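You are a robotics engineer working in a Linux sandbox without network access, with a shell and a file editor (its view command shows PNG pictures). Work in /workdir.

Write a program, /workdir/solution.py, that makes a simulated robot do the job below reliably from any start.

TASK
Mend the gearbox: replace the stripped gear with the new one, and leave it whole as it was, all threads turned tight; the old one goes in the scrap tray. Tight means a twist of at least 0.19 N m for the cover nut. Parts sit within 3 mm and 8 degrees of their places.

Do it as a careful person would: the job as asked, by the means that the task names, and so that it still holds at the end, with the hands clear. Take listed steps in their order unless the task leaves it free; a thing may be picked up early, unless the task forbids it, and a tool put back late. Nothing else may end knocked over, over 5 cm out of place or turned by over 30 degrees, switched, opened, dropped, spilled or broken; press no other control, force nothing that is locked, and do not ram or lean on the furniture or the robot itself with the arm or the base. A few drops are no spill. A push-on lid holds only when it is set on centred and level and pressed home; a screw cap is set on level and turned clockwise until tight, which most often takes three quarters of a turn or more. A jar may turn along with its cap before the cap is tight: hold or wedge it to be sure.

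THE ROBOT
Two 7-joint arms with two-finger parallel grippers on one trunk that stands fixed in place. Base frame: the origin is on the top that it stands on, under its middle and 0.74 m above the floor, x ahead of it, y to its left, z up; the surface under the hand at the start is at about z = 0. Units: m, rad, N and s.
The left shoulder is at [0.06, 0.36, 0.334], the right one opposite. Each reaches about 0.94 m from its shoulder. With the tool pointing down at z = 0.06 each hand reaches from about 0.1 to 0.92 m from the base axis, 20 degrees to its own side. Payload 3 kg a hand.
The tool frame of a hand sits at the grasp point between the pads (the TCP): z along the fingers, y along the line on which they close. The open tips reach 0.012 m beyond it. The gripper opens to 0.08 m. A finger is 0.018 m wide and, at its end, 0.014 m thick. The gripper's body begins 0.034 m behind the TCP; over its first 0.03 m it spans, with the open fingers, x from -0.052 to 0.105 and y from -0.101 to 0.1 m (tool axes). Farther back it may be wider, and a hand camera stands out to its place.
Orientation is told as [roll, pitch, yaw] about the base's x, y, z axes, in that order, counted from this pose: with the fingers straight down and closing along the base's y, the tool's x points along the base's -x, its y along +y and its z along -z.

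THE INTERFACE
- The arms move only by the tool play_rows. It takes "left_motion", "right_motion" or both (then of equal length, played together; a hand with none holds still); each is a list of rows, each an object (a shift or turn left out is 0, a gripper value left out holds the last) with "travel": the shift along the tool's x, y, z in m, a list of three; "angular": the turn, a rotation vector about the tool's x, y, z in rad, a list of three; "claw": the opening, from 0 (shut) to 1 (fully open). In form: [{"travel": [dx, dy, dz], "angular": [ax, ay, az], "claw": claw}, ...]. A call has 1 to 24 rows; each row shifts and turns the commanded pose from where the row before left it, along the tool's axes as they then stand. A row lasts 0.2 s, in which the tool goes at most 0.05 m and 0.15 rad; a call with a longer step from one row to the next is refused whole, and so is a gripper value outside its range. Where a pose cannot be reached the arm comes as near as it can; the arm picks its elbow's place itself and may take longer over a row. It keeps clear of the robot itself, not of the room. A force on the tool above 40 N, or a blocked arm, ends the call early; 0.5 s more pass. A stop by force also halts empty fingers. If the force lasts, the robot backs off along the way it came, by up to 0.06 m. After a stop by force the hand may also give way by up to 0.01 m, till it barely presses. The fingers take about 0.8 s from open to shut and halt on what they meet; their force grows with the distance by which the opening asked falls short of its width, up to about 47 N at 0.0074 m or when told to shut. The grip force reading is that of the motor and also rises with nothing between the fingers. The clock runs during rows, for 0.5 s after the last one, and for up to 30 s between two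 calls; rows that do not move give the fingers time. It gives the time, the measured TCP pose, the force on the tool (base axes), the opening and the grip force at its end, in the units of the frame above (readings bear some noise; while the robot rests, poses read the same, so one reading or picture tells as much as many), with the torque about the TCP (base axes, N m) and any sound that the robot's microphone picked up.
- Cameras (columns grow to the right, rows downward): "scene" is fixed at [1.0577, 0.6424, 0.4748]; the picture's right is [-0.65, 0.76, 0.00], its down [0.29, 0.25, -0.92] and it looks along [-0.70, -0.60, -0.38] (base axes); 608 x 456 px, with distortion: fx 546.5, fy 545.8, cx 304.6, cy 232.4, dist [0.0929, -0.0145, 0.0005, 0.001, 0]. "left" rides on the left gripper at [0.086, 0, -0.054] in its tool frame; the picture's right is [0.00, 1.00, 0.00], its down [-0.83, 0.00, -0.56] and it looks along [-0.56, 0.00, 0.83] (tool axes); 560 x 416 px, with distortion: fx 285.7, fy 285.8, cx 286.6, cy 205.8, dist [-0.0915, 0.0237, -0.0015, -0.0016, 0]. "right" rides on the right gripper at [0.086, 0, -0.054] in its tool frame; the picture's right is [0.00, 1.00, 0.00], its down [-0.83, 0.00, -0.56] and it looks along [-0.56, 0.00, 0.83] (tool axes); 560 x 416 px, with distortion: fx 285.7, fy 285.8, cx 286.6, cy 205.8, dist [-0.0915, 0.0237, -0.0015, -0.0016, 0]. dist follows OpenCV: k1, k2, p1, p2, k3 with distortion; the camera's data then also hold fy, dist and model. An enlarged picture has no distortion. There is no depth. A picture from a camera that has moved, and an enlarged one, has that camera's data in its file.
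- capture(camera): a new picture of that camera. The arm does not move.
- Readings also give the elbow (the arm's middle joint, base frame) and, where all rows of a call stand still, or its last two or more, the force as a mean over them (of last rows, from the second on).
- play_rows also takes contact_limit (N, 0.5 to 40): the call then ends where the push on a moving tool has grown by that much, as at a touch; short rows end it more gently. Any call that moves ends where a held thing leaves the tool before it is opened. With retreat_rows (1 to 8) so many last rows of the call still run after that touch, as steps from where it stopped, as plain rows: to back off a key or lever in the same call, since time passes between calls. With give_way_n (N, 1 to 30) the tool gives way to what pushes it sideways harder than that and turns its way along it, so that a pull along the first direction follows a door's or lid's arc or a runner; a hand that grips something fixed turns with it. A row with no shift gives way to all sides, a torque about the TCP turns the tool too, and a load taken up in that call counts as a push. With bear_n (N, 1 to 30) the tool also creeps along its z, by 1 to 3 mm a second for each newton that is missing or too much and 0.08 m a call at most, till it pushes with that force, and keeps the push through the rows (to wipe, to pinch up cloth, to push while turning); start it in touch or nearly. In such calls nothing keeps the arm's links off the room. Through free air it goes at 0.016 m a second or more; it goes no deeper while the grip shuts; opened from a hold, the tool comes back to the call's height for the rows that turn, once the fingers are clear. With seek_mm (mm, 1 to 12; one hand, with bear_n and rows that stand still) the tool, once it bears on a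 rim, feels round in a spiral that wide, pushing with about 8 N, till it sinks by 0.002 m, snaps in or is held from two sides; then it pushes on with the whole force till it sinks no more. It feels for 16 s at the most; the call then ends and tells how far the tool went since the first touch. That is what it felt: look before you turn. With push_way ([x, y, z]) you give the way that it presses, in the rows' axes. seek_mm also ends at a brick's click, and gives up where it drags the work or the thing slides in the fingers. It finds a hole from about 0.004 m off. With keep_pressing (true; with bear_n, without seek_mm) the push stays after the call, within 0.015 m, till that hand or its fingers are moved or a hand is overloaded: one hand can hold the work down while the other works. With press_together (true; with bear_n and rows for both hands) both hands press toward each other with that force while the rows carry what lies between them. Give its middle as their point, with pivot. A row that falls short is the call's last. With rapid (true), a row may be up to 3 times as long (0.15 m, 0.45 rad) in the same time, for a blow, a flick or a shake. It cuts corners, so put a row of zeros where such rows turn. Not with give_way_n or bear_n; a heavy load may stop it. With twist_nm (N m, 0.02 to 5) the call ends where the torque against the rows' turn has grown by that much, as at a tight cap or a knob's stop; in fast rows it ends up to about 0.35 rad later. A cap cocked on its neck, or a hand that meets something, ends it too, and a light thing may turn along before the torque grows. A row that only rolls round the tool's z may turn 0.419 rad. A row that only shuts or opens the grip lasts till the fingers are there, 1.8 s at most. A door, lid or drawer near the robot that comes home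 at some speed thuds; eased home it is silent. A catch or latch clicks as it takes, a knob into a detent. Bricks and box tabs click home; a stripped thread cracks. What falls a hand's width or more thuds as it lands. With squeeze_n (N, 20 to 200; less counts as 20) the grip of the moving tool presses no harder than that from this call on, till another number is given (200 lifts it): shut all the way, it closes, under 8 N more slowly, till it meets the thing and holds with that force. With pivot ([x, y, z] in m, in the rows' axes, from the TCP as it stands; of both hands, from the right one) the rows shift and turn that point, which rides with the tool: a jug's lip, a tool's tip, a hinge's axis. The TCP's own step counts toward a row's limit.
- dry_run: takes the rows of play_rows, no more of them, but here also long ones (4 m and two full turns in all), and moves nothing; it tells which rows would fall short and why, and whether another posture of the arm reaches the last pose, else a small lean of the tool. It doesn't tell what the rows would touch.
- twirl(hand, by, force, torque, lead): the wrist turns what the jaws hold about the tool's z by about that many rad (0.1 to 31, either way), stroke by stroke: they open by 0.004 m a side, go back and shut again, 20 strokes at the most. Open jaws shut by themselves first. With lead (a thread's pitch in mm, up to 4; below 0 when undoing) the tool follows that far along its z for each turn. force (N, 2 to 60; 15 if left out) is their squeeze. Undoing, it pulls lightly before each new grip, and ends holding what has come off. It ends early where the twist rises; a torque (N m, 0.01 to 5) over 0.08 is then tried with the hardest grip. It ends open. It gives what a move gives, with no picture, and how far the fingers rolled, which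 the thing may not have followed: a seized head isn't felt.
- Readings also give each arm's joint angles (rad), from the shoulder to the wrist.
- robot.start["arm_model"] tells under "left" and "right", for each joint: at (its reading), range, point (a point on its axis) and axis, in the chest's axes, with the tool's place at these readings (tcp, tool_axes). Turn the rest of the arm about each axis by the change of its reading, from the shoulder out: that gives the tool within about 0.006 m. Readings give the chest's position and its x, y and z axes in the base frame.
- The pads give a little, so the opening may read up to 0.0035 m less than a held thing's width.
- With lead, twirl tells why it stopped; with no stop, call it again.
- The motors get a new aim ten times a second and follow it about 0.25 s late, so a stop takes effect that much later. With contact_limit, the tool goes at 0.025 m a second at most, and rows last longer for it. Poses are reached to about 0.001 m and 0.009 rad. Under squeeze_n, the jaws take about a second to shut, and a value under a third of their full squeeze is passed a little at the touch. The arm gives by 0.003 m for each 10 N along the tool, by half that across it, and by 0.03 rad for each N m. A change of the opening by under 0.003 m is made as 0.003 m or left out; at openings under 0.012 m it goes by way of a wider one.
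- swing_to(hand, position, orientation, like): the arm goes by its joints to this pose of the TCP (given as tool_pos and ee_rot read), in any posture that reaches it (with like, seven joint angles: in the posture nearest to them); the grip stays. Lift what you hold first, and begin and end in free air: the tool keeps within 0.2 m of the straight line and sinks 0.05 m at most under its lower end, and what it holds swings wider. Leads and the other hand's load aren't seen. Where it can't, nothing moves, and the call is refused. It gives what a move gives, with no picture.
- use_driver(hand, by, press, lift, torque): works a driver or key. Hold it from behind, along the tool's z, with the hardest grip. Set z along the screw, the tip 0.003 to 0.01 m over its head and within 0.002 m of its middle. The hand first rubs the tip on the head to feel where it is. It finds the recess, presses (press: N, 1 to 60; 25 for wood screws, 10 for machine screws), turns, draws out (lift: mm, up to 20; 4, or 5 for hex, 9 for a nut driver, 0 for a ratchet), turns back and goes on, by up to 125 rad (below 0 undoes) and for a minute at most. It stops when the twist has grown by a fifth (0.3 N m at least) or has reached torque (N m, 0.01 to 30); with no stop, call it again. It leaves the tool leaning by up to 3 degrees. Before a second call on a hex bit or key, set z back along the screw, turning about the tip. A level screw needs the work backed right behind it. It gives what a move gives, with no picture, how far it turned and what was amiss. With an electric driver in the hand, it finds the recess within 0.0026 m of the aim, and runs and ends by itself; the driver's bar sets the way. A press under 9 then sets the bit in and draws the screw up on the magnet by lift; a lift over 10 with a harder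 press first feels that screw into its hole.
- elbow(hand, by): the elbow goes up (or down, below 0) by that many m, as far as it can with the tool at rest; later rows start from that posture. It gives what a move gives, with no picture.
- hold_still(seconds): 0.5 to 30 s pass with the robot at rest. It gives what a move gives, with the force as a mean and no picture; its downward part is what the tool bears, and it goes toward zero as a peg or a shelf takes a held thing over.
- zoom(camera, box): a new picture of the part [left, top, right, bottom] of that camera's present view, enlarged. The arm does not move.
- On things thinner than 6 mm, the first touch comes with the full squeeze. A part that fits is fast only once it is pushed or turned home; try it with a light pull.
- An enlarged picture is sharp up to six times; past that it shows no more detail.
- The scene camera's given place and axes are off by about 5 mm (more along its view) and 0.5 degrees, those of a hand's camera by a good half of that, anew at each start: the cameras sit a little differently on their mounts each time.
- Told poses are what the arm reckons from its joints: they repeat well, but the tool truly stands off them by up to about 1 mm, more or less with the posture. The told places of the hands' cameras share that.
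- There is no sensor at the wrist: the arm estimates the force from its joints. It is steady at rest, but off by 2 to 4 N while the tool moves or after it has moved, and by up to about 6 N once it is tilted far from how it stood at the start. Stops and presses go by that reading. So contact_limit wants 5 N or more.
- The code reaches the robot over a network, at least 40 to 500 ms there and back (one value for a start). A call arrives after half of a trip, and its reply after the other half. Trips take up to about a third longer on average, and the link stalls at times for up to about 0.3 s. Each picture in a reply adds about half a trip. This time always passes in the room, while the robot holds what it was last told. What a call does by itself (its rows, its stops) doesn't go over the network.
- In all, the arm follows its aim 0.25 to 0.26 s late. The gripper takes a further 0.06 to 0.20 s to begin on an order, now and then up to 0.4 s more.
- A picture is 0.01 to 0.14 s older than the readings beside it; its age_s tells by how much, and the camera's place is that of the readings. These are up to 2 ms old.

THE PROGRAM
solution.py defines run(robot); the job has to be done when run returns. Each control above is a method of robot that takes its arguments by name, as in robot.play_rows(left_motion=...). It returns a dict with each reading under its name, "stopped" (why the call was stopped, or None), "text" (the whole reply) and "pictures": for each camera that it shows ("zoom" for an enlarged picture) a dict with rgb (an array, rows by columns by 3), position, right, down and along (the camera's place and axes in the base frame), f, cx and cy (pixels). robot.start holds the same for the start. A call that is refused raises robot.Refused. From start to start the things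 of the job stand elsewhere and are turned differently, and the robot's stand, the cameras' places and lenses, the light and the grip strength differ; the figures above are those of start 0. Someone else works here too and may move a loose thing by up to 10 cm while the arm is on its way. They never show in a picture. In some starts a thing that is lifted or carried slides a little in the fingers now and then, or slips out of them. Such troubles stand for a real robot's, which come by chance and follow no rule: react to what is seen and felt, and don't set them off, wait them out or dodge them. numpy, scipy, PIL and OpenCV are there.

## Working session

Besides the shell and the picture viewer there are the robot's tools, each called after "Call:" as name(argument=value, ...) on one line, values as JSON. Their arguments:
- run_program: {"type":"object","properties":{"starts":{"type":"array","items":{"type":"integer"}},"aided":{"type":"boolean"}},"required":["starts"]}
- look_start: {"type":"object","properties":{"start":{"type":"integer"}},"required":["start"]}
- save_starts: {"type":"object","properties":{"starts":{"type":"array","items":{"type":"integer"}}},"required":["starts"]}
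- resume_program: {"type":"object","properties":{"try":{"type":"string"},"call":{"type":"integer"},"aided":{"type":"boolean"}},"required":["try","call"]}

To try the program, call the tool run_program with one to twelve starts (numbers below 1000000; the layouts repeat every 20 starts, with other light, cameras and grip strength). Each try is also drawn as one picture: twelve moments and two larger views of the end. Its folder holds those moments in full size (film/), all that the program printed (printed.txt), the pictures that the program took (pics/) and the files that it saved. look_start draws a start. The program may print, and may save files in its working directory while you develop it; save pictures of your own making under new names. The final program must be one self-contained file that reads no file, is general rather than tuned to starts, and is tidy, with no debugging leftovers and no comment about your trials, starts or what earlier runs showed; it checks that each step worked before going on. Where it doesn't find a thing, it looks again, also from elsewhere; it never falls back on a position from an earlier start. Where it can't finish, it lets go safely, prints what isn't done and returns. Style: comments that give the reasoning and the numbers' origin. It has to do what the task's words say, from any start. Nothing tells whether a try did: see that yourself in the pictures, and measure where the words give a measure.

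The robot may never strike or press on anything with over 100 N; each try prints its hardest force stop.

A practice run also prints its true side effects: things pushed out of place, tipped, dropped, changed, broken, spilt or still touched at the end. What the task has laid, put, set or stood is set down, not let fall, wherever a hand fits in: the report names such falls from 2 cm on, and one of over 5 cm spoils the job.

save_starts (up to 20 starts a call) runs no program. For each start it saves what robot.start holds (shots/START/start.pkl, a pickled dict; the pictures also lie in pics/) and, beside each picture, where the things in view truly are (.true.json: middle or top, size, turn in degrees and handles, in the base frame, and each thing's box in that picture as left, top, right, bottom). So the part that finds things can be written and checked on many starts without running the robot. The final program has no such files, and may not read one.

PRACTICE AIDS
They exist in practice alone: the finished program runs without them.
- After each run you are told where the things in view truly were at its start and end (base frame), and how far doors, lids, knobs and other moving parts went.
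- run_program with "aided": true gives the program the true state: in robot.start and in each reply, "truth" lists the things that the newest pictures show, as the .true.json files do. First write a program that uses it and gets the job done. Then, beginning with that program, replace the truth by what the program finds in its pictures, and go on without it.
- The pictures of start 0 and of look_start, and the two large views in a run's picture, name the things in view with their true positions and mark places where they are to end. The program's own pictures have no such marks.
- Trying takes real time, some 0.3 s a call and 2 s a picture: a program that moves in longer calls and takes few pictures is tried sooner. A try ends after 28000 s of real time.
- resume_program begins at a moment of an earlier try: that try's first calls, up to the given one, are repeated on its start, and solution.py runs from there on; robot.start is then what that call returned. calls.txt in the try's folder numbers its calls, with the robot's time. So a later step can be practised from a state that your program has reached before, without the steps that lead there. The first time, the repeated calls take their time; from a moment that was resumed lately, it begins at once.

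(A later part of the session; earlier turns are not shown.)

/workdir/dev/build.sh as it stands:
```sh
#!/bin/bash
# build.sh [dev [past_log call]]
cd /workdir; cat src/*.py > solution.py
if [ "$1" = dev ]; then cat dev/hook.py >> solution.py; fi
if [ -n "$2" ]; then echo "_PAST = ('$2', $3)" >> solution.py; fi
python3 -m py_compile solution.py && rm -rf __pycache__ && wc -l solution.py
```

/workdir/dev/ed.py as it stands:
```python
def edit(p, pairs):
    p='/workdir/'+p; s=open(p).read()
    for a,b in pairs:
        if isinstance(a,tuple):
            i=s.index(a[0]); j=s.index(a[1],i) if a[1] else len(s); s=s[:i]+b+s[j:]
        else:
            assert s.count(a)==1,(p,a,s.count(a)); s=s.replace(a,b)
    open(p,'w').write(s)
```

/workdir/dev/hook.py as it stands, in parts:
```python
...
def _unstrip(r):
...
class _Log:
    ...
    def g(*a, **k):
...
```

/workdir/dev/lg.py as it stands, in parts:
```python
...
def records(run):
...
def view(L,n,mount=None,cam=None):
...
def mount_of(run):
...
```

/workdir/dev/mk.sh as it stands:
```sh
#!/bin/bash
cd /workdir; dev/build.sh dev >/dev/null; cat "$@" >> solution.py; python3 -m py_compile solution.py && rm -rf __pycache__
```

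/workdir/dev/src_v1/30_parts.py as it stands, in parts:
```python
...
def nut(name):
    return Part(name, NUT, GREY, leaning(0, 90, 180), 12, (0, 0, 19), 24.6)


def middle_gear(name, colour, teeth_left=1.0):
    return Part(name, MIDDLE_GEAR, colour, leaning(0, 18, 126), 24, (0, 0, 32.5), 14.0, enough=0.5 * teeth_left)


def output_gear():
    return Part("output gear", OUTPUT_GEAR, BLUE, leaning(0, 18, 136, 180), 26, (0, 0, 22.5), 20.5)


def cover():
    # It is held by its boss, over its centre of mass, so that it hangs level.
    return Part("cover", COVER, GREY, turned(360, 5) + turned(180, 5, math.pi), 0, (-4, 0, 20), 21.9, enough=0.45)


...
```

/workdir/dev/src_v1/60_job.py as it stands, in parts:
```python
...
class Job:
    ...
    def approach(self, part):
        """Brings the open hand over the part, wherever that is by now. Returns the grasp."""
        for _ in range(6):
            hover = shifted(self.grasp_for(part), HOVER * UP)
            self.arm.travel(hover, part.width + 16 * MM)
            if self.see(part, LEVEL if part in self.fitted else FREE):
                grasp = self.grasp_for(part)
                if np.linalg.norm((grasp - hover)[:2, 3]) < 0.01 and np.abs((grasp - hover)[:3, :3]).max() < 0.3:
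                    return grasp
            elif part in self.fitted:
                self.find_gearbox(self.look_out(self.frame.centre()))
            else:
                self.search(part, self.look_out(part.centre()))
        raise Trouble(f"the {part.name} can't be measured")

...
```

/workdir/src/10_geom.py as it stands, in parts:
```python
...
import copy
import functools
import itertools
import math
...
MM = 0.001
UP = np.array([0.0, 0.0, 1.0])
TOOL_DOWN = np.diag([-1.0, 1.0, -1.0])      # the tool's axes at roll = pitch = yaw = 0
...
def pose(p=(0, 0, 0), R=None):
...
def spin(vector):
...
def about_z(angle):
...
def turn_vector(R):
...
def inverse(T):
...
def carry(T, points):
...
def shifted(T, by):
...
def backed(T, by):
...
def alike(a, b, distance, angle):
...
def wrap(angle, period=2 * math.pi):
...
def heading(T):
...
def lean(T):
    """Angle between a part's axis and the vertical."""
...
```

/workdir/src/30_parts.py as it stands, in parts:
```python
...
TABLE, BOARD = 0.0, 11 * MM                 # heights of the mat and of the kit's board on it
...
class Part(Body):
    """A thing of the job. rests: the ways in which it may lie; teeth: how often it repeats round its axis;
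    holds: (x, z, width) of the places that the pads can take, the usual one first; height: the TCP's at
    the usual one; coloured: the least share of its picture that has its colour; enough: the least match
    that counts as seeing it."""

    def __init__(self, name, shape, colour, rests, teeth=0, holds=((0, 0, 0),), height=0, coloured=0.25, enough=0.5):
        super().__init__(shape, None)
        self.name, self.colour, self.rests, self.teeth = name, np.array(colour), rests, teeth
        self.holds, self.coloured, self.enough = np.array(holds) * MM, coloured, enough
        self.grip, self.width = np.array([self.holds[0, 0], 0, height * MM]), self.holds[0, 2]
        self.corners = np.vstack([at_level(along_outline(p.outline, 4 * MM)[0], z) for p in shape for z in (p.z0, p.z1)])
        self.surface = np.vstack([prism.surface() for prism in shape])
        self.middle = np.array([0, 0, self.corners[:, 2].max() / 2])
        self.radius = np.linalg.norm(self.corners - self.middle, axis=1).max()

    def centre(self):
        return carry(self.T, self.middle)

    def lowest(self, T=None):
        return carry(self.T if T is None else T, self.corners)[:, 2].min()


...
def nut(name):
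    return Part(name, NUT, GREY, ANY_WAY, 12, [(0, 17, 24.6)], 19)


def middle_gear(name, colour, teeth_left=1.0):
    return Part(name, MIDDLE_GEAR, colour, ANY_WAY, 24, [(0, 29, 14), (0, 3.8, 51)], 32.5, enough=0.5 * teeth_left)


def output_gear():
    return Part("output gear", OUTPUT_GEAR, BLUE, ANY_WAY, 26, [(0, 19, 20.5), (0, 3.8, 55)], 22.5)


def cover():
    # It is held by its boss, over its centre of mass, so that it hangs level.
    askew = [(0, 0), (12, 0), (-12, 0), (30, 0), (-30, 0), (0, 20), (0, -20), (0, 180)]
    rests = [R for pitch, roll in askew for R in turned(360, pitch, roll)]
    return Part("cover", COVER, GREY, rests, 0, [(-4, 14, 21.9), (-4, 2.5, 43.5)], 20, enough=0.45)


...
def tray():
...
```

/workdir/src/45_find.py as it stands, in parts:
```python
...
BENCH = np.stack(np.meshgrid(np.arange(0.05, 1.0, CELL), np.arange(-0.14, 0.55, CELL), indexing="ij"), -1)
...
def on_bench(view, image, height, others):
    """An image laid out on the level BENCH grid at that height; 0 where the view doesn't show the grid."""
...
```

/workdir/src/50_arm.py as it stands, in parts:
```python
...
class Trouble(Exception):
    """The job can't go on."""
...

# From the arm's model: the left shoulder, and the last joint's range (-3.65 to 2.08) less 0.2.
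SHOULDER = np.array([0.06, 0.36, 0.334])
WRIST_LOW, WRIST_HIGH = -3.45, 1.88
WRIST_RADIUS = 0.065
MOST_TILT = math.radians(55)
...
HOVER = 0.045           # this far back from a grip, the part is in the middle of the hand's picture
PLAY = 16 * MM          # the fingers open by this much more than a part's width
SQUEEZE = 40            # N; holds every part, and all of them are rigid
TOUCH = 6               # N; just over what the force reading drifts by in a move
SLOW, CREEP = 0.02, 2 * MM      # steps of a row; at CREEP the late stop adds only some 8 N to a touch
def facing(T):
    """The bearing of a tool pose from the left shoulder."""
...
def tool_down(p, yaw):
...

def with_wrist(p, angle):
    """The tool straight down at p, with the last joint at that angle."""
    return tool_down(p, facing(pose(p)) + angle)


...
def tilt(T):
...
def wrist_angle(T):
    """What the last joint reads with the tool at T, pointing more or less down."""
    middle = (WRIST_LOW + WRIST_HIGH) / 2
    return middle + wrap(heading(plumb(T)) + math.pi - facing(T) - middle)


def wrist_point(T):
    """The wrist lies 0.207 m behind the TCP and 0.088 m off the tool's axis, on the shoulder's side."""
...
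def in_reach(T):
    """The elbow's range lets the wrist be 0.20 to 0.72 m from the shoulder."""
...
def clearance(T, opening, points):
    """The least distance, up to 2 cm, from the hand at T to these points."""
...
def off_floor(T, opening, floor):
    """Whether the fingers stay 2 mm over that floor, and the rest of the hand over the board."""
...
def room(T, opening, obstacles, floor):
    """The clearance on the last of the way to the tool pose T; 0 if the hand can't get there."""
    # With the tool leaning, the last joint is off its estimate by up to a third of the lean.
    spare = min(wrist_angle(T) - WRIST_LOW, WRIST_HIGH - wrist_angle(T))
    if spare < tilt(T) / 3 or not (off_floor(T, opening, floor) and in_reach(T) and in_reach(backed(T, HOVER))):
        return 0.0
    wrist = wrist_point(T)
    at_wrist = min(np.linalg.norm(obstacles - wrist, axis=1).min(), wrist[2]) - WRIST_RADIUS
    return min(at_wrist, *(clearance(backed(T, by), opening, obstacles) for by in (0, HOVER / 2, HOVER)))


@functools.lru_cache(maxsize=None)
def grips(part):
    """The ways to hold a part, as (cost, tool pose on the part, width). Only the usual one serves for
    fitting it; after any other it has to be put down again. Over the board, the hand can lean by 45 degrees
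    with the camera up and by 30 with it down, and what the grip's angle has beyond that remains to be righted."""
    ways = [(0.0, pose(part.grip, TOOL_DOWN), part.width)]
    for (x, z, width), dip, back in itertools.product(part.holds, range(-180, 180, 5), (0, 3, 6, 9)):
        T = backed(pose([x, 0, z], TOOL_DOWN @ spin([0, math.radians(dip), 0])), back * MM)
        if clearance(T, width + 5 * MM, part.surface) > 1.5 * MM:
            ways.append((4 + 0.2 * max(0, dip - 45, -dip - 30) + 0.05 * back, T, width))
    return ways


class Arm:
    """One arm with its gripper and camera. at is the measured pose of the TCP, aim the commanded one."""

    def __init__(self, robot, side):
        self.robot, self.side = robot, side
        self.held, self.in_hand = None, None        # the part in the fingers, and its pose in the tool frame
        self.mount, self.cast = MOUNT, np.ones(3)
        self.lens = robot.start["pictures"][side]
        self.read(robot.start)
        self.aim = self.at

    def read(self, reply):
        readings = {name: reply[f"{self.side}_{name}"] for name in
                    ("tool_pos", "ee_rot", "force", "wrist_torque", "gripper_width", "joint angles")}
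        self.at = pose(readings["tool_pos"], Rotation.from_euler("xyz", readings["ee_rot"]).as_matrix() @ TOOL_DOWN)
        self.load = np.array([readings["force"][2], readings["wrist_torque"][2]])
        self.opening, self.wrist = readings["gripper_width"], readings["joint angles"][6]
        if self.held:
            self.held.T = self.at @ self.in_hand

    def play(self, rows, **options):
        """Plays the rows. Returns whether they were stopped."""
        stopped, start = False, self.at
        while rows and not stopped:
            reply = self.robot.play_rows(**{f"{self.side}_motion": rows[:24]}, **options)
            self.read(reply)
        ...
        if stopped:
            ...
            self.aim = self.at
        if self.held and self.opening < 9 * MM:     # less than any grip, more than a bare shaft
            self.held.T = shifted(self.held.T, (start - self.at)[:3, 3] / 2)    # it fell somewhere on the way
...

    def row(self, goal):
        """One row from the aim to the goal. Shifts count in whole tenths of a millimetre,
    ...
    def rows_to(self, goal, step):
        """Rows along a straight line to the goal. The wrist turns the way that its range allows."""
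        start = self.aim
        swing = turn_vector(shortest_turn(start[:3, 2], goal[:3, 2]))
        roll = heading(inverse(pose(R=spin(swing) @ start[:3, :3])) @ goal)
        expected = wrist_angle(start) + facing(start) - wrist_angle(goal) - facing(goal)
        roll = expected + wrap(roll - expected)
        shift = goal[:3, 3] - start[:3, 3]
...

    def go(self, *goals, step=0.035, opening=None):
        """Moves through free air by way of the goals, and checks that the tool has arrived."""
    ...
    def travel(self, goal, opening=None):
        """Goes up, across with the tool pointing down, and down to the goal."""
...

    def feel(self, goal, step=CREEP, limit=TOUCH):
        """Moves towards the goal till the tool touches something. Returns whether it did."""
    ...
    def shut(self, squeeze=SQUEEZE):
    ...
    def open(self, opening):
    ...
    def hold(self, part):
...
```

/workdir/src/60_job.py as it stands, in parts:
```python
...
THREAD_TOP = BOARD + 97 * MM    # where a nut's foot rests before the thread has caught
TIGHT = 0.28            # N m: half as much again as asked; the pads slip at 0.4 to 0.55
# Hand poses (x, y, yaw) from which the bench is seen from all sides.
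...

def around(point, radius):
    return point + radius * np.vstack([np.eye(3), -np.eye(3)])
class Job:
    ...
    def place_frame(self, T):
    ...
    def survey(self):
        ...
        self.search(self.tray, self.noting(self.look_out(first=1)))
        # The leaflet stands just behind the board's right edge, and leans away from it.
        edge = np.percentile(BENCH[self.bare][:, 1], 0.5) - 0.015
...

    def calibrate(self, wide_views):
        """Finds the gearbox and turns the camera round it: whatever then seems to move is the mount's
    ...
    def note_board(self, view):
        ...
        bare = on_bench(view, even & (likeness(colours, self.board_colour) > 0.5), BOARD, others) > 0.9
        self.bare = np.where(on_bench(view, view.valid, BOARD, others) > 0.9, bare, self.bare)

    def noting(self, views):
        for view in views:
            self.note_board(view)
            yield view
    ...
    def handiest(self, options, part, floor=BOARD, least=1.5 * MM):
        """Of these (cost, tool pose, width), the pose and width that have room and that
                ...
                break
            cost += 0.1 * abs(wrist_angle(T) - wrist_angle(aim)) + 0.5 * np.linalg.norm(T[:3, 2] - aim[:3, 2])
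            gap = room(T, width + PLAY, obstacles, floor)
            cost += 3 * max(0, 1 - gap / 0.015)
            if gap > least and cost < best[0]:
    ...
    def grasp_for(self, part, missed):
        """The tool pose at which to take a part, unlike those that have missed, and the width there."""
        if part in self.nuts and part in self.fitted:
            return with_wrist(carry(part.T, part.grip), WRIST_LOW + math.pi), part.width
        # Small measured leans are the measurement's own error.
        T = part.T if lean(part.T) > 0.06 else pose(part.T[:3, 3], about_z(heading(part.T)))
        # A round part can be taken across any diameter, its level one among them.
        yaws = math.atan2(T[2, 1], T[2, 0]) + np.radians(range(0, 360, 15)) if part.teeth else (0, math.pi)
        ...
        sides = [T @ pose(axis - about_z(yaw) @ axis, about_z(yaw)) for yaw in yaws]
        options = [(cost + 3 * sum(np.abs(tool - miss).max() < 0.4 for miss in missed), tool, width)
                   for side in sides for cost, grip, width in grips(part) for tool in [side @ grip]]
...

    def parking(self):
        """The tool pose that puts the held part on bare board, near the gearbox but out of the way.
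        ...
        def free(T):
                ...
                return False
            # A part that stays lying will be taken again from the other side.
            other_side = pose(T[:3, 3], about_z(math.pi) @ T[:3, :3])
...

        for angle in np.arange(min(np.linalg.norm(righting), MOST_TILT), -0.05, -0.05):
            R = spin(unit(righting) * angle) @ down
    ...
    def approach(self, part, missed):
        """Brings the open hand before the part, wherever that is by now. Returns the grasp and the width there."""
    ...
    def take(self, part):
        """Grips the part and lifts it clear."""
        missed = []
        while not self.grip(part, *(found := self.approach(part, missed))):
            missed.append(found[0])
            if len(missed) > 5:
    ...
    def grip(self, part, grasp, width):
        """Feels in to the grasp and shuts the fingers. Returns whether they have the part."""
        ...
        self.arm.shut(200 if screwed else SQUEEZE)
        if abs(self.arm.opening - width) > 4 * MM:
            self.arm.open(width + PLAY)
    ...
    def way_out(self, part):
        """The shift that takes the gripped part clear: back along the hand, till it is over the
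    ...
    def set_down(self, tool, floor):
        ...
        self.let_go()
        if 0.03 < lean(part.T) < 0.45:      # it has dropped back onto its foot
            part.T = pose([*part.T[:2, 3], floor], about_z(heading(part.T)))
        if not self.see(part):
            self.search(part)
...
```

```bash
cd /workdir; python3 - <<'E'
exec(open('dev/ed.py').read())
edit('src/50_arm.py',[("min(), wrist[2]) - WRIST_RADIUS","min(), wrist[2] - BOARD) - WRIST_RADIUS")])
edit('src/60_job.py',[
(("        while not self.grip(","        if part in self.nuts and part in self.fitted:\n            self.unscrew"),'''        for _ in range(6):
            grasp, width = self.approach(part, missed)
            if self.grip(part, grasp, width):
                break
            missed.append(grasp)
            self.arm.go(backed(self.arm.aim, HOVER), step=SLOW)
        else:
            raise Trouble(f"the {part.name} can't be gripped")
'''),
("MOST_TILT), -0.05, -0.05):","MOST_TILT), -MOST_TILT, -0.05):"),
(("        # The leaflet stands just behind","    def calibrate("),"\n"),
('''        self.bare = np.where(on_bench(view, view.valid, BOARD, others) > 0.9, bare, self.bare)
''','''        self.bare = np.where(on_bench(view, view.valid, BOARD, others) > 0.9, bare, self.bare)
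        # The leaflet stands just behind the board's right edge, and leans away from it.
        edge = np.percentile(BENCH[self.bare][:, 1], 0.5) - 0.015 if self.bare.any() else 0.0
        self.fence = np.array([(x, edge - 0.3 * z, z) for x in np.arange(0.1, 1, 0.01) for z in np.arange(0, 0.3, 0.01)])
'''),
])
E
cat > dev/off.py <<'E'
exec(open('/workdir/dev/lg.py').read().split("if __name__")[0])
exec(open('/workdir/dev/hook.py').read().split("_run = run")[1].split("def _records")[0])
class Fake:
    Refused=RuntimeError
    def __init__(s,L): s.start=_unstrip(L[0][2])
def job_for(run, fitted=None):
    L=records(run); j=Job(Fake(L)); j.arm.mount=mount_of(run)
    j.place_frame(pose([0.59,0.113,BOARD],about_z(math.pi)))
    j.tray.T=pose([0.16,0.125,BOARD])
    j.bare=(np.abs(BENCH-[0.45,0.03])<[0.36,0.16]).all(2)
    j.fence=np.array([(x, -0.145 - 0.3 * z, z) for x in np.arange(0.1, 1, 0.01) for z in np.arange(0, 0.3, 0.01)])
    return L,j
E
cat > dev/t9.py <<'E'
exec(open('/workdir/dev/off.py').read())
L,j=job_for('013_start4')
def settle(p,R,xy,floor): p.T=pose([0,0,0],R); p.T=shifted(p.T,np.r_[xy-p.centre()[:2],floor-p.lowest()]); j.fitted.discard(p)
def trial(p,deg,az,xy,floor):
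    settle(p,about_z(math.radians(az))@spin([0,math.radians(deg),0]),np.array(xy),floor)
    j.arm.held=None; j.arm.aim=j.arm.at=with_wrist([0.55,0.05,0.2],0)
    t=time.time(); g,w=j.grasp_for(p,[]); t1=time.time()-t
    if g is None: print(p.name,deg,az,xy,'NO GRASP %.1fs'%t1); return
    j.arm.aim=j.arm.at=g; j.arm.opening=w; j.arm.hold(p); way=j.way_out(p)
    t=time.time(); T=j.parking(); t2=time.time()-t
    print('%s lean %d az %d %s: tilt %.0f cam %s w %.0f q7 %.1f bend %.0f way %s (%.1fs) -> park %s tilt %.0f lean %.0f (%.1fs)'%(p.name,deg,az,xy,math.degrees(tilt(g)),'up' if g[2,0]>0 else 'dn',w/MM,wrist_angle(g),180-math.degrees(lean(j.arm.in_hand)),np.round(way/MM),t1,np.round(T[:3,3]/MM),math.degrees(tilt(T)),math.degrees(lean(T@j.arm.in_hand)),t2))
for p in (j.nuts[0],j.new,j.output,j.cover): print(p.name,len(grips(p)),len(p.surface),len(p.rests))
n=j.nuts[1]
for deg in (0,65,90,180):
    for az in (0,90,180,270)[:1 if deg in(0,180) else 4]:
        for xy,f in (((0.58,-0.02),BOARD),((0.6,0.045),BOARD),((0.631,0.081),0.021)):
            trial(n,deg,az,xy,f)
E
python3 dev/t9.py
```

```text
first nut 289 277 127
new gear 348 735 127
output gear 343 749 127
cover 122 1732 576
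second nut lean 0 az 0 (0.58, -0.02): tilt 0 cam dn w 25 q7 1.7 bend 0 way [-0. -0. 30.] (0.2s) -> park [590.  -8.  30.] tilt 0 lean 0 (0.3s)
second nut lean 0 az 0 (0.6, 0.045): tilt 35 cam up w 25 q7 -1.0 bend 35 way [ -0. -17.  25.] (16.5s) -> park [542.  -8.  35.] tilt 35 lean 0 (0.7s)
second nut lean 0 az 0 (0.631, 0.081): tilt 40 cam up w 25 q7 -1.1 bend 40 way [ -0. -26.  15.] (17.1s) -> park [542.  -8.  35.] tilt 40 lean 0 (0.7s)
second nut lean 65 az 0 (0.58, -0.02): tilt 14 cam dn w 25 q7 -2.4 bend 60 way [ 3. -7. 29.] (0.3s) -> park [506.  -8.  35.] tilt 49 lean 11 (1.7s)
second nut 65 0 (0.6, 0.045) NO GRASP 1.5s
second nut 65 0 (0.631, 0.081) NO GRASP 1.4s
second nut lean 65 az 90 (0.58, -0.02): tilt 10 cam up w 25 q7 -0.9 bend 75 way [-0. -5. 30.] (0.5s) -> park [446.  -8.  31.] tilt 46 lean 29 (6.4s)
second nut lean 65 az 90 (0.6, 0.045): tilt 35 cam up w 25 q7 -1.0 bend 100 way [ -0. -17.  25.] (0.9s) -> park [410.   4.  33.] tilt 49 lean 51 (8.8s)
second nut 65 90 (0.631, 0.081) NO GRASP 1.0s
second nut lean 65 az 180 (0.58, -0.02): tilt 14 cam dn w 25 q7 0.5 bend 60 way [-3. -7. 29.] (0.3s) -> park [542.  -8.  35.] tilt 49 lean 11 (0.9s)
second nut 65 180 (0.6, 0.045) NO GRASP 1.6s
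second nut 65 180 (0.631, 0.081) NO GRASP 1.4s
second nut lean 65 az 270 (0.58, -0.02): tilt 25 cam up w 25 q7 -0.9 bend 40 way [  0. -13.  27.] (0.1s) -> park [590.  -8.  34.] tilt 29 lean 11 (0.3s)
second nut lean 65 az 270 (0.6, 0.045): tilt 35 cam up w 25 q7 -1.0 bend 30 way [ -0. -17.  25.] (0.1s) -> park [542.  -8.  36.] tilt 30 lean 0 (1.7s)
second nut lean 65 az 270 (0.631, 0.081): tilt 45 cam up w 25 q7 -1.1 bend 20 way [ -0. -21.  21.] (0.3s) -> park [590.  -8.  36.] tilt 20 lean 0 (0.3s)
second nut lean 90 az 0 (0.58, -0.02): tilt 0 cam dn w 25 q7 -2.5 bend 90 way [-0.  0. 30.] (0.3s) -> park [410.   4.  32.] tilt 49 lean 41 (9.1s)
second nut 90 0 (0.6, 0.045) NO GRASP 1.1s
second nut 90 0 (0.631, 0.081) NO GRASP 1.0s
second nut lean 90 az 90 (0.58, -0.02): tilt 10 cam up w 25 q7 -0.9 bend 100 way [-0. -5. 30.] (0.3s) -> park [446.  -8.  31.] tilt 46 lean 54 (6.0s)
second nut lean 90 az 90 (0.6, 0.045): tilt 35 cam up w 25 q7 -1.0 bend 125 way [ -0. -17.  25.] (0.7s) -> park [446.  -8.  30.] tilt 46 lean 79 (6.3s)
second nut 90 90 (0.631, 0.081) NO GRASP 0.8s
second nut lean 90 az 180 (0.58, -0.02): tilt 5 cam dn w 25 q7 0.6 bend 85 way [-3. -0. 30.] (0.3s) -> park [410.   4.  35.] tilt 49 lean 36 (9.1s)
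second nut 90 180 (0.6, 0.045) NO GRASP 1.1s
second nut 90 180 (0.631, 0.081) NO GRASP 1.0s
second nut lean 90 az 270 (0.58, -0.02): tilt 25 cam up w 25 q7 -0.9 bend 65 way [  0. -13.  27.] (0.1s) -> park [506. -32.  34.] tilt 29 lean 36 (5.5s)
second nut lean 90 az 270 (0.6, 0.045): tilt 35 cam up w 25 q7 -1.0 bend 55 way [  0. -17.  25.] (0.1s) -> park [542.  -8.  37.] tilt 32 lean 23 (1.1s)
second nut lean 90 az 270 (0.631, 0.081): tilt 45 cam up w 25 q7 -1.1 bend 45 way [  0. -21.  21.] (0.2s) -> park [542.  -8.  37.] tilt 31 lean 14 (1.3s)
second nut lean 180 az 0 (0.58, -0.02): tilt 10 cam dn w 25 q7 1.7 bend 170 way [-3. -5. 30.] (0.4s) -> park [446.  -8.  31.] tilt 46 lean 124 (5.7s)
second nut 180 0 (0.6, 0.045) NO GRASP 1.9s
second nut 180 0 (0.631, 0.081) NO GRASP 1.8s
```

```bash
cd /workdir; cat > dev/exp2.py <<'E'

def _run(robot):
    arm = Arm(robot, "left")
    right = Arm(robot, "right")
    right.go(shifted(right.aim, UP * (0.45 - right.aim[2, 3])), tool_down([0.45, -0.3, 0.45], 0), step=0.045)
    def rep(tag, r):
        arm.read(r); off = inverse(arm.aim) @ arm.at
        print(tag, 'q', np.round(r['left_joint angles'], 2), 'elbow', np.round(r['left_elbow'], 2), 'off %.1f mm %.3f' % (np.linalg.norm(off[:3, 3]) / MM, np.linalg.norm(turn_vector(off[:3, :3]))), 't %.0f' % r['clock'], r['stopped'])
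    for p in [(0.6, 0.04), (0.6, 0.17)]:
        for sign, w0 in ((1, 1.5), (-1, -3.1)):
            arm.aim = arm.at
            arm.travel(with_wrist([*p, 0.2], -0.8))
            arm.travel(with_wrist([*p, 0.2], w0))
            for k in range(1, 7):
                g = arm.aim @ pose(R=about_z(-sign * 0.25))
                rows = [arm.row(arm.aim @ pose(R=about_z(-sign * 0.125))), arm.row(g), {}, {}]
                rep('%s w %.2f' % (p, w0 + sign * 0.25 * k), robot.play_rows(left_motion=rows))
                if not alike(arm.aim, arm.at, 0.004, 0.05): break
            arm.aim = arm.at
            rows = [arm.row(arm.aim @ pose(R=about_z(sign * 0.125))) for _ in range(16)] + [{}, {}]
            rep('back', robot.play_rows(left_motion=rows))
    for by in (0.1, -0.2, -0.2):
        r = robot.elbow(hand='left', by=by); rep('elbow %s' % by, r); print(r['text'][-300:])
E
dev/mk.sh dev/exp2.py
```

```text
(no output)
```

Call:
run_program(starts=[0], aided=true)

```text
start 0: the program ran to its end; ended at 91 s after 40 calls; force stops 0; side effects: none; picture: runs/016_start0/film.png
truly, at the start (base frame, m): new gear middle [0.621, 0.221, 0.017], turned -67.0 degrees; output gear middle [0.563, 0.113, 0.083], turned -180.0 degrees; gearbox cover middle [0.59, 0.113, 0.106], turned -180.0 degrees; cover nut middle [0.664, 0.113, 0.114], turned -180.0 degrees; cover nut middle [0.516, 0.113, 0.114], turned -180.0 degrees; stripped gear middle [0.599, 0.111, 0.078], turned -180.0 degrees; scrap tray top [0.16, 0.125, 0.015], turned -180.0 degrees; gearbox leaflet middle [0.459, -0.274, 0.133], turned 179.0 degrees; gearbox frame middle [0.59, 0.113, 0.062], turned -180.0 degrees; gearbox kit board middle [0.45, 0.03, 0.011], turned -180.0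 degrees; duster middle [0.939, 0.107, 0.017], its own corners [[0.971, 0.078, 0.001], [0.849, 0.043, 0.004], [0.849, 0.072, 0.001], [0.983, 0.212, 0.002]], 33% lying open
truly, at the end (base frame, m): new gear middle [0.621, 0.221, 0.017], turned -67.0 degrees; output gear middle [0.563, 0.113, 0.083], turned -180.0 degrees; gearbox cover middle [0.59, 0.113, 0.106], turned -180.0 degrees; cover nut middle [0.664, 0.113, 0.114], turned -180.0 degrees; cover nut middle [0.516, 0.113, 0.114], turned -180.0 degrees; stripped gear middle [0.599, 0.111, 0.078], turned -180.0 degrees; scrap tray top [0.16, 0.125, 0.015], turned -180.0 degrees; gearbox frame middle [0.59, 0.113, 0.062], turned -180.0 degrees; gearbox kit board middle [0.45, 0.03, 0.011], turned -180.0 degrees; gearbox leaflet middle [0.459, -0.274, 0.133], turned 179.0 degrees; duster middle [0.939, 0.107, 0.017], its own corners [[0.971, 0.078, 0.001], [0.849, 0.043, 0.004], [0.849, 0.072, 0.001], [0.983, 0.212, 0.002]], 33% lying open
mm 0.004 t 58 None
(0.6, 0.17) w 2.50 q [ 1.42  0.55 -1.15  2.09  0.64  0.92  2.07] elbow [0.16 0.18 0.59] off 0.4 mm 0.006 t 59 None
(0.6, 0.17) w 2.75 q [ 1.59  1.02 -1.47  2.03  1.1   1.25  2.07] elbow [0.14 0.09 0.49] off 0.6 mm 0.003 t 61 None
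(0.6, 0.17) w 3.00 q [ 1.54  1.71 -1.8   2.    1.6   1.84  2.08] elbow [0.15 0.05 0.31] off 1.7 mm 0.145 t 62 None
back q [ 1.59  1.36 -1.63  2.01  1.36  1.54  0.09] elbow [0.14 0.05 0.4 ] off 0.8 mm 0.007 t 66 None
(0.6, 0.17) w -3.35 q [ 1.25  0.4  -0.95  2.1   0.44  0.85 -3.64] elbow [0.18 0.22 0.61] off 0.6 mm 0.003 t 76 None
(0.6, 0.17) w -3.60 q [ 0.54  0.24 -0.21  2.12  0.08  0.78 -3.65] elbow [0.2  0.3  0.62] off 0.3 mm 0.006 t 77 None
(0.6, 0.17) w -3.85 q [-0.39  0.32  0.75  2.12 -0.3   0.81 -3.64] elbow [0.23 0.37 0.62] off 0.7 mm 0.004 t 79 None
(0.6, 0.17) w -4.10 q [-0.77  0.58  1.18  2.08 -0.68  0.94 -3.64] elbow [0.26 0.44 0.58] off 0.8 mm 0.004 t 80 None
(0.6, 0.17) w -4.35 q [-0.92  1.1   1.5   2.03 -1.16  1.31 -3.64] elbow [0.3  0.53 0.47] off 0.5 mm 0.003 t 82 None
(0.6, 0.17) w -4.60 q [-0.86  1.72  1.81  2.01 -1.61  1.84 -3.64] elbow [0.33 0.55 0.31] off 0.8 mm 0.172 t 83 None
back q [-0.92  1.31  1.61  2.02 -1.32  1.49 -1.67] elbow [0.31 0.55 0.42] off 0.9 mm 0.008 t 87 None
elbow 0.1 q [-0.9   0.92  1.42  2.04 -1.02  1.18 -1.78] elbow [0.28 0.51 0.52] off 0.6 mm 0.008 t 88 None
ight_wrist_torque: [-0.2, 0.14, -0.17]
right_gripper_width: 0.08
right_gripper_force: 0.1
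right_joint angles: [0.23, -0.524, -0.061, 2.285, -0.031, 1.381, 0.183]
right_elbow: [-0.023, -0.385, 0.649]
chest position: [-0.0001, 0.0, 0.334]
chest axes: [[1.0, 0.0, 0.0], [0.0, 1.0, 0.0], [0.0, 0.0, 1.0]]
elbow -0.2 q [-0.88  1.65  1.77  2.01 -1.56  1.78 -1.64] elbow [0.32 0.55 0.33] off 0.8 mm 0.006 t 90 None
ght_wrist_torque: [-0.23, 0.14, -0.08]
right_gripper_width: 0.08
right_gripper_force: 0.0
right_joint angles: [0.23, -0.524, -0.061, 2.285, -0.031, 1.379, 0.183]
right_elbow: [-0.023, -0.385, 0.649]
chest position: [-0.0001, 0.0, 0.334]
chest axes: [[1.0, 0.0, 0.0], [0.0, 1.0, 0.0], [0.0, 0.0, 1.0]]
elbow -0.2 q [-0.87  1.7   1.8   2.01 -1.6   1.83 -1.64] elbow [0.33 0.55 0.31] off 0.6 mm 0.006 t 91 None
ght_wrist_torque: [-0.28, 0.14, -0.09]
right_gripper_width: 0.08
right_gripper_force: 0.0
right_joint angles: [0.23, -0.524, -0.061, 2.285, -0.031, 1.381, 0.183]
right_elbow: [-0.023, -0.385, 0.649]
chest position: [-0.0001, 0.0, 0.334]
chest axes: [[1.0, 0.0, 0.0], [0.0, 1.0, 0.0], [0.0, 0.0, 1.0]]
calls 40 cpu 0
```

```bash
cd /workdir; head -19 runs/016_start0/printed.txt | cut -c1-150
```

```text
(0.6, 0.04) w 1.75 q [ 0.66  0.39 -0.13  1.9   0.06  0.86  1.71] elbow [0.22 0.25 0.6 ] off 0.7 mm 0.002 t 12 None
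(0.6, 0.04) w 2.00 q [ 0.69  0.39 -0.17  1.9   0.08  0.86  1.94] elbow [0.22 0.25 0.59] off 0.5 mm 0.003 t 14 None
(0.6, 0.04) w 2.25 q [ 1.01  0.44 -0.52  1.89  0.28  0.89  2.07] elbow [0.2  0.21 0.59] off 0.6 mm 0.004 t 15 None
(0.6, 0.04) w 2.50 q [ 1.44  0.68 -1.04  1.86  0.69  1.02  2.07] elbow [0.16 0.14 0.56] off 0.7 mm 0.006 t 17 None
(0.6, 0.04) w 2.75 q [ 1.64  1.27 -1.53  1.8   1.28  1.47  2.07] elbow [0.12 0.05 0.42] off 0.3 mm 0.008 t 19 None
(0.6, 0.04) w 3.00 q [ 1.63  1.52 -1.69  1.79  1.49  1.68  2.07] elbow [0.12 0.04 0.36] off 0.5 mm 0.219 t 21 None
back q [ 1.64  1.39 -1.61  1.79  1.38  1.57  0.09] elbow [0.12 0.04 0.4 ] off 0.6 mm 0.006 t 25 None
(0.6, 0.04) w -3.35 q [ 1.24  0.52 -0.78  1.88  0.46  0.92 -3.64] elbow [0.18 0.18 0.58] off 0.5 mm 0.004 t 34 None
(0.6, 0.04) w -3.60 q [ 0.66  0.39 -0.14  1.9   0.07  0.86 -3.65] elbow [0.22 0.25 0.6 ] off 0.7 mm 0.002 t 36 None
(0.6, 0.04) w -3.85 q [-0.01  0.46  0.59  1.89 -0.32  0.89 -3.64] elbow [0.26 0.31 0.59] off 0.5 mm 0.007 t 37 None
(0.6, 0.04) w -4.10 q [-0.41  0.72  1.09  1.86 -0.74  1.04 -3.64] elbow [0.31 0.39 0.55] off 0.5 mm 0.005 t 38 None
(0.6, 0.04) w -4.35 q [-0.56  1.48  1.66  1.79 -1.46  1.64 -3.64] elbow [0.37 0.46 0.37] off 0.2 mm 0.002 t 40 None
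(0.6, 0.04) w -4.60 q [-0.56  1.48  1.66  1.79 -1.46  1.64 -3.64] elbow [0.37 0.46 0.37] off 0.3 mm 0.251 t 41 None
back q [-0.57  1.33  1.57  1.8  -1.33  1.51 -1.66] elbow [0.36 0.46 0.41] off 0.4 mm 0.001 t 45 None
(0.6, 0.17) w 1.75 q [-0.61  0.43  0.99  2.1  -0.48  0.86  2.07] elbow [0.24 0.4  0.6 ] off 0.6 mm 0.002 t 55 None
(0.6, 0.17) w 2.00 q [ 0.03  0.25  0.31  2.12 -0.11  0.78  2.07] elbow [0.21 0.33 0.62] off 0.4 mm 0.007 t 56 None
(0.6, 0.17) w 2.25 q [ 0.98  0.3  -0.66  2.11  0.26  0.8   2.07] elbow [0.19 0.26 0.62] off 0.4 mm 0.004 t 58 None
(0.6, 0.17) w 2.50 q [ 1.42  0.55 -1.15  2.09  0.64  0.92  2.07] elbow [0.16 0.18 0.59] off 0.4 mm 0.006 t 59 None
(0.6, 0.17) w 2.75 q [ 1.59  1.02 -1.47  2.03  1.1   1.25  2.07] elbow [0.14 0.09 0.49] off 0.6 mm 0.003 t 61 None
```

```bash
cd /workdir; python3 - <<'E'
exec(open('dev/ed.py').read())
edit('src/50_arm.py',[
("# From the arm's model: the left shoulder, and the last joint's range (-3.65 to 2.08) less 0.2.\n","# From the arm's model: the left shoulder, and the last joint's range (-3.65 to 2.08) less 0.2.\n# The rest of the circle can be reached too, but only with the elbow swung out.\n"),
('''    """What the last joint reads with the tool at T, pointing more or less down."""''','''    """What the last joint reads with the elbow up and the tool at T, pointing more or less down."""'''),
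(("    # With the tool leaning, the last joint","@functools"),'''    if not (off_floor(T, opening, floor) and in_reach(T) and in_reach(backed(T, HOVER))):
        return 0.0
    wrist = wrist_point(T)
    gap = min(np.linalg.norm(obstacles - wrist, axis=1).min(), wrist[2] - BOARD) - WRIST_RADIUS
    for by in (0, HOVER / 2, HOVER):
        if gap > 0:
            gap = min(gap, clearance(backed(T, by), opening, obstacles))
    return gap


'''),
('''    return ways


class Arm''','''    return ways


def pinches(part):
    """Grips across whatever stands up of a part, as (cost, tool pose, width). They serve to
    fetch it out of a corner. The narrower one is, the less the part shifts as the fingers shut."""
    points = carry(part.T, part.surface)
    top = points[points[:, 2] > points[:, 2].max() - 3 * MM].mean(0)
    targets = (part.centre(), part.centre() + 5 * MM * UP, top - 4 * MM * UP)
    for target, yaw, dip in itertools.product(targets, np.radians(range(0, 360, 15)), np.radians(range(-30, 55, 10))):
        T = tool_down(target, yaw) @ pose(R=spin([0, dip, 0]))
        q = carry(inverse(T), points)
        y = q[(np.abs(q[:, 0]) < 9 * MM) & (np.abs(q[:, 2]) < 11 * MM), 1]      # what lies between the pads
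        if len(y) > 40 and np.ptp(y) < 0.06:
            T = T @ pose([0, (y.min() + y.max()) / 2, 0])
            if clearance(T, np.ptp(y) + 5 * MM, points) > 1.5 * MM:
                yield np.ptp(y) / (4 * MM) - len(y) / 100, T, np.ptp(y)


class Arm'''),
("        self.opening, self.wrist = readings[\"gripper_width\"], readings[\"joint angles\"][6]\n","        self.opening = readings[\"gripper_width\"]\n        self.swivel, self.wrist = readings[\"joint angles\"][2], readings[\"joint angles\"][6]\n"),
("self.opening < 9 * MM:     # less than any grip, more than a bare shaft","self.opening < EMPTY:"),
("SQUEEZE = 40 ","EMPTY = 6.5 * MM        # an opening that is less than any grip, and more than a bare shaft\nSQUEEZE = 40 "),
('''        """Rows along a straight line to the goal. The wrist turns the way that its range allows."""''','''        """Rows along a straight line to the goal. The wrist turns the way that
        its range allows, but doesn't go the long way round for a small change."""'''),
('''        expected = wrist_angle(start) + facing(start) - wrist_angle(goal) - facing(goal)
''','''        change = wrist_angle(goal) - self.wrist - wrap(wrist_angle(start) - self.wrist)
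        change = wrap(change) if abs(wrap(change)) < 0.3 else change
        self.wrist += change
        expected = facing(start) - facing(goal) - change
'''),
('''    def feel(self, goal''','''    def raise_elbow(self):
        """Brings the elbow back up if it has swung out; it doesn't come back by itself."""
        if abs(self.swivel) > 0.45:
            self.read(self.robot.elbow(hand=self.side, by=0.3))

    def feel(self, goal'''),
])
edit('src/60_job.py',[
('''            cost += 0.1 * abs(wrist_angle(T) - wrist_angle(aim)) + 0.5 * np.linalg.norm(T[:3, 2] - aim[:3, 2])
            gap = room(T, width + PLAY, obstacles, floor)
''','''            wrist = wrist_angle(T)
            cost += 0.1 * abs(wrist - wrist_angle(aim)) + 0.5 * np.linalg.norm(T[:3, 2] - aim[:3, 2])
            cost += 2 * (not WRIST_LOW < wrist < WRIST_HIGH)
            gap = room(T, width + PLAY, obstacles, floor) if cost < best[0] else 0
'''),
(("        options = [(cost + 3 * sum(","    def parking("),'''        proper = ((cost, side @ grip, width) for side in sides for cost, grip, width in grips(part))
        for options in (proper, pinches(part)):
            options = [(cost + 3 * sum(np.abs(tool - miss).max() < 0.4 for miss in missed), tool, width)
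                       for cost, tool, width in options]
            grasp, width = self.handiest(options, part, part.lowest())
            if grasp is not None:
                break
        return grasp, width

'''),
("        if abs(self.arm.opening - width) > 4 * MM:","        if not max(width - 8 * MM, EMPTY) < self.arm.opening < width + 4 * MM:"),
("        missed = []\n","        missed = []\n        self.arm.raise_elbow()\n"),
])
E
python3 dev/t9.py; grep -h "q7" runs/013_start0/log.txt | wc -l; python3 - <<'E'
exec(open('/workdir/dev/lg.py').read().split("if __name__")[0])
for r in ('013_start0','013_start12'):
    q=np.array([x[2]['left_joint angles'][2] for x in records(r) if 'left_joint angles' in x[2]]); print(q[::12].round(2))
E
```

```text
first nut 289 277 127
new gear 348 735 127
output gear 343 749 127
cover 122 1732 576
second nut lean 0 az 0 (0.58, -0.02): tilt 0 cam dn w 25 q7 1.7 bend 0 way [-0. -0. 30.] (0.1s) -> park [590.  -8.  30.] tilt 0 lean 0 (0.2s)
second nut lean 0 az 0 (0.6, 0.045): tilt 35 cam up w 25 q7 -1.0 bend 35 way [ -0. -17.  25.] (8.6s) -> park [542.  -8.  35.] tilt 35 lean 0 (0.6s)
second nut lean 0 az 0 (0.631, 0.081): tilt 40 cam up w 25 q7 -1.1 bend 40 way [ -0. -26.  15.] (9.3s) -> park [542.  -8.  35.] tilt 40 lean 0 (0.7s)
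second nut lean 65 az 0 (0.58, -0.02): tilt 14 cam dn w 25 q7 -2.4 bend 60 way [ 3. -7. 29.] (0.2s) -> park [506.  -8.  35.] tilt 49 lean 11 (1.3s)
second nut lean 65 az 0 (0.6, 0.045): tilt 20 cam dn w 28 q7 -3.9 bend 61 way [  3. -10.  28.] (2.4s) -> park [530.  -8.  34.] tilt 15 lean 47 (2.6s)
second nut 65 0 (0.631, 0.081) NO GRASP 2.4s
second nut lean 65 az 90 (0.58, -0.02): tilt 15 cam up w 25 q7 2.2 bend 50 way [-0.  8. 29.] (0.3s) -> park [542.  -8.  32.] tilt 30 lean 20 (0.6s)
second nut lean 65 az 90 (0.6, 0.045): tilt 35 cam up w 25 q7 -1.0 bend 100 way [ -0. -17.  25.] (0.6s) -> park [386. 112.  33.] tilt 49 lean 51 (4.7s)
second nut 65 90 (0.631, 0.081) NO GRASP 2.5s
second nut lean 65 az 180 (0.58, -0.02): tilt 14 cam dn w 25 q7 0.5 bend 60 way [-3. -7. 29.] (0.1s) -> park [542.  -8.  35.] tilt 49 lean 11 (0.7s)
second nut lean 65 az 180 (0.6, 0.045): tilt 20 cam dn w 28 q7 1.8 bend 61 way [ -3. -10.  28.] (2.4s) -> park [554. -20.  34.] tilt 15 lean 47 (2.6s)
second nut 65 180 (0.631, 0.081) NO GRASP 2.5s
second nut lean 65 az 270 (0.58, -0.02): tilt 25 cam up w 25 q7 -0.9 bend 40 way [  0. -13.  27.] (0.1s) -> park [590.  -8.  34.] tilt 29 lean 11 (0.3s)
second nut lean 65 az 270 (0.6, 0.045): tilt 35 cam up w 25 q7 -1.0 bend 30 way [ -0. -17.  25.] (0.1s) -> park [542.  -8.  36.] tilt 30 lean 0 (0.8s)
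second nut lean 65 az 270 (0.631, 0.081): tilt 45 cam up w 25 q7 -1.1 bend 20 way [ -0. -21.  21.] (0.3s) -> park [590.  -8.  36.] tilt 20 lean 0 (0.2s)
second nut lean 90 az 0 (0.58, -0.02): tilt 0 cam dn w 25 q7 -2.5 bend 90 way [-0.  0. 30.] (0.1s) -> park [386. 112.  32.] tilt 49 lean 41 (5.0s)
second nut lean 90 az 0 (0.6, 0.045): tilt 40 cam up w 24 q7 -1.0 bend 90 way [ -0. -19.  23.] (2.3s) -> park [590. -20.  29.] tilt 6 lean 84 (2.2s)
second nut 90 0 (0.631, 0.081) NO GRASP 2.9s
second nut lean 90 az 90 (0.58, -0.02): tilt 15 cam up w 25 q7 2.2 bend 75 way [-0.  8. 29.] (0.2s) -> park [506. -32.  33.] tilt 29 lean 46 (3.2s)
second nut lean 90 az 90 (0.6, 0.045): tilt 35 cam up w 25 q7 -1.0 bend 125 way [ -0. -17.  25.] (0.6s) -> park [446.  -8.  30.] tilt 46 lean 79 (3.9s)
second nut 90 90 (0.631, 0.081) NO GRASP 3.0s
second nut lean 90 az 180 (0.58, -0.02): tilt 5 cam dn w 25 q7 0.6 bend 85 way [-3. -0. 30.] (0.1s) -> park [386. 112.  35.] tilt 49 lean 36 (5.0s)
second nut lean 90 az 180 (0.6, 0.045): tilt 40 cam up w 24 q7 -1.0 bend 90 way [ -0. -19.  23.] (3.2s) -> park [530.  -8.  27.] tilt 1 lean 89 (3.8s)
second nut 90 180 (0.631, 0.081) NO GRASP 3.2s
second nut lean 90 az 270 (0.58, -0.02): tilt 25 cam up w 25 q7 -0.9 bend 65 way [  0. -13.  27.] (0.1s) -> park [506. -32.  34.] tilt 29 lean 36 (3.6s)
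second nut lean 90 az 270 (0.6, 0.045): tilt 35 cam up w 25 q7 -1.0 bend 55 way [  0. -17.  25.] (0.1s) -> park [542.  -8.  37.] tilt 32 lean 23 (0.7s)
second nut lean 90 az 270 (0.631, 0.081): tilt 45 cam up w 25 q7 -1.1 bend 45 way [  0. -21.  21.] (0.2s) -> park [542.  -8.  37.] tilt 31 lean 14 (0.8s)
second nut lean 180 az 0 (0.58, -0.02): tilt 10 cam dn w 25 q7 1.7 bend 170 way [-3. -5. 30.] (0.2s) -> park [446.  -8.  31.] tilt 46 lean 124 (4.0s)
second nut lean 180 az 0 (0.6, 0.045): tilt 40 cam up w 25 q7 -1.0 bend 140 way [ -0. -19.  23.] (3.2s) -> park [494. -32.  30.] tilt 26 lean 114 (4.8s)
second nut 180 0 (0.631, 0.081) NO GRASP 3.6s
362
[ 0.05  0.49  0.98  0.97  0.1   0.28 -0.12 -0.13 -0.15  0.03  0.08  0.08  0.01  0.12  0.18  0.52  0.58 -0.19 -0.18  0.17 -0.2  -0.2  -0.19  0.54 -0.25 -0.26  0.12  0.69 -0.23 -0.23  0.3 ]
[ 0.02  0.48  0.98  0.98  0.09  0.32  0.86  0.86 -0.03  0.22  0.22  0.14  0.12  0.44  0.43  0.36  0.19  0.09  0.95  0.65  0.32  0.81  0.8  -0.01 -0.04  0.77  0.52  0.24  0.74  0.7  -0.08 -0.08  0.69
  0.47  0.24  0.3   0.68  0.09  0.26]
```

```bash
cd /workdir; python3 - <<'E'
exec(open('dev/ed.py').read())
edit('src/10_geom.py',[("import functools\n","")])
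edit('src/50_arm.py',[
(("@functools","class Arm"),'''def pinches(part):
    """Grips with the pads upright, for a part that can't be taken in the usual way, as (cost, tool pose,
    width). They serve to fetch it out of a corner and to turn it towards upright, which the cost measures."""
    points, axis = carry(part.T, part.surface), part.T[:3, 2]
    targets = [carry(part.T, [0, 0, (prism.z0 + prism.z1) / 2]) for prism in part.shape]
    targets.append(points[points[:, 2] > points[:, 2].max() - 2 * MM].mean(0) - 8 * MM * UP)
    bearing = math.atan2(axis[1], axis[0]) if part.teeth else heading(part.T)
    # Over the board, the hand can lean by 30 degrees with its camera down and by 45 with it up.
    dips = [TOOL_DOWN @ spin([0, dip, 0]) for dip in np.radians([-30, -25, -15, 0, 15, 25, 35, 40, 45, 50])]
    for target, yaw, dip in itertools.product(targets, np.radians(range(0, 360, 10)), dips):
        T = pose(target, about_z(bearing + yaw) @ dip)
        left = math.acos(min(1, max(R[2] @ T[:3, :3].T @ axis for R in dips[:-1])))     # the lean when put down
        q = carry(inverse(T), points)
        for x, z in itertools.product(MM * np.array([0, -5, 5]), MM * np.array([0, -4, -8, -11])):
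            inside = np.minimum(9 * MM - np.abs(q[:, 0] - x), 11 * MM - np.abs(q[:, 2] - z - MM))
            y, firm = q[inside > 0, 1], q[inside > 2 * MM, 1]           # what lies between the pads
            if len(firm) > 12 and np.ptp(y) < 0.064:
                shift = pose([x, (y.min() + y.max()) / 2, z])
                if clearance(shift, np.ptp(y) + 5 * MM, q) > MM:
                    # Pads that touch only with their edges make the part turn, or squeeze it out.
                    edgy = np.ptp(y) - np.ptp(firm) > 1.5 * MM
                    yield 12 * left + 15 * edgy + (abs(x) - z) / 0.02, T @ shift, np.ptp(y)


'''),
(("    def raise_elbow(","    def feel("),""),
("        self.opening = readings[\"gripper_width\"]\n        self.swivel, self.wrist = readings[\"joint angles\"][2], readings[\"joint angles\"][6]\n","        self.opening, self.wrist = readings[\"gripper_width\"], readings[\"joint angles\"][6]\n"),
("def with_wrist(",'''def usual_grasps(part, T):
    """The tool poses that take a part at T from above its head, as it must be held for fitting."""
    return [T @ tool_down(part.grip, math.radians(yaw)) for yaw in range(0, 360, 15 if part.teeth else 180)]


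def with_wrist('''),
])
edit('src/30_parts.py',[
(('''    holds: (x, z, width)''','''        self.corners ='''),'''    grip: where the TCP takes it; width: how wide it is there; coloured: the least share of its picture
    that has its colour; enough: the least match that counts as seeing it."""

    def __init__(self, name, shape, colour, rests, teeth=0, grip=(0, 0, 0), width=0.0, coloured=0.25, enough=0.5):
        super().__init__(shape, None)
        self.name, self.colour, self.rests, self.teeth = name, np.array(colour), rests, teeth
        self.grip, self.width, self.coloured, self.enough = np.array(grip) * MM, width * MM, coloured, enough
'''),
("[(0, 17, 24.6)], 19)","(0, 0, 19), 24.6)"),
("[(0, 29, 14), (0, 3.8, 51)], 32.5,","(0, 0, 32.5), 14.0,"),
("[(0, 19, 20.5), (0, 3.8, 55)], 22.5)","(0, 0, 22.5), 20.5)"),
("[(-4, 14, 21.9), (-4, 2.5, 43.5)], 20,","(-4, 0, 20), 21.9,"),
])
edit('src/60_job.py',[
("        self.arm.raise_elbow()\n",""),
(("        # A round part can be taken across","    def parking("),'''        usual = [(0, tool, part.width) for tool in usual_grasps(part, T)]
        for options in (usual, [] if part in self.fitted else pinches(part)):
            options = [option for option in options if not any(alike(option[1], miss, 6 * MM, 0.3) for miss in missed)]
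            grasp, width = self.handiest(options, part, part.lowest())
            if grasp is not None:
                break
        return grasp, width

'''),
(("            # A part that stays lying will be","        for angle in np.arange(min("),'''            # It must be possible to take it again: from above if it stands, else from the other side.
            rest = T @ in_hand
            if lean(rest) < TIPS_UP:
                again = usual_grasps(part, stood(rest, BOARD))
            else:
                again = [pose(T[:3, 3], about_z(math.pi) @ T[:3, :3])]
            return any(room(tool, width + PLAY, obstacles, BOARD - 2 * MM) > 0.01 for tool in again)

'''),
('''        if 0.03 < lean(part.T) < 0.45:      # it has dropped back onto its foot
            part.T = pose([*part.T[:2, 3], floor], about_z(heading(part.T)))
''','''        if 0.03 < lean(part.T) < TIPS_UP:
            part.T = stood(part.T, floor)
'''),
("else pose(part.T[:3, 3], about_z(heading(part.T)))","else stood(part.T, part.T[2, 3])"),
("TIGHT = 0.28","TIPS_UP = 0.45          # a nut that is let go with less lean drops onto its foot; the other parts do so from more\nTIGHT = 0.28"),
("def around(point",'''def stood(T, z):
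    return pose([*T[:2, 3], z], about_z(heading(T)))


def around(point'''),
])
E
python3 dev/t9.py
```

```text
Traceback (most recent call last):
  File "/workdir/dev/t9.py", line 12, in <module>
    for p in (j.nuts[0],j.new,j.output,j.cover): print(p.name,len(grips(p)),len(p.surface),len(p.rests))
                                                                  ^^^^^
NameError: name 'grips' is not defined
```

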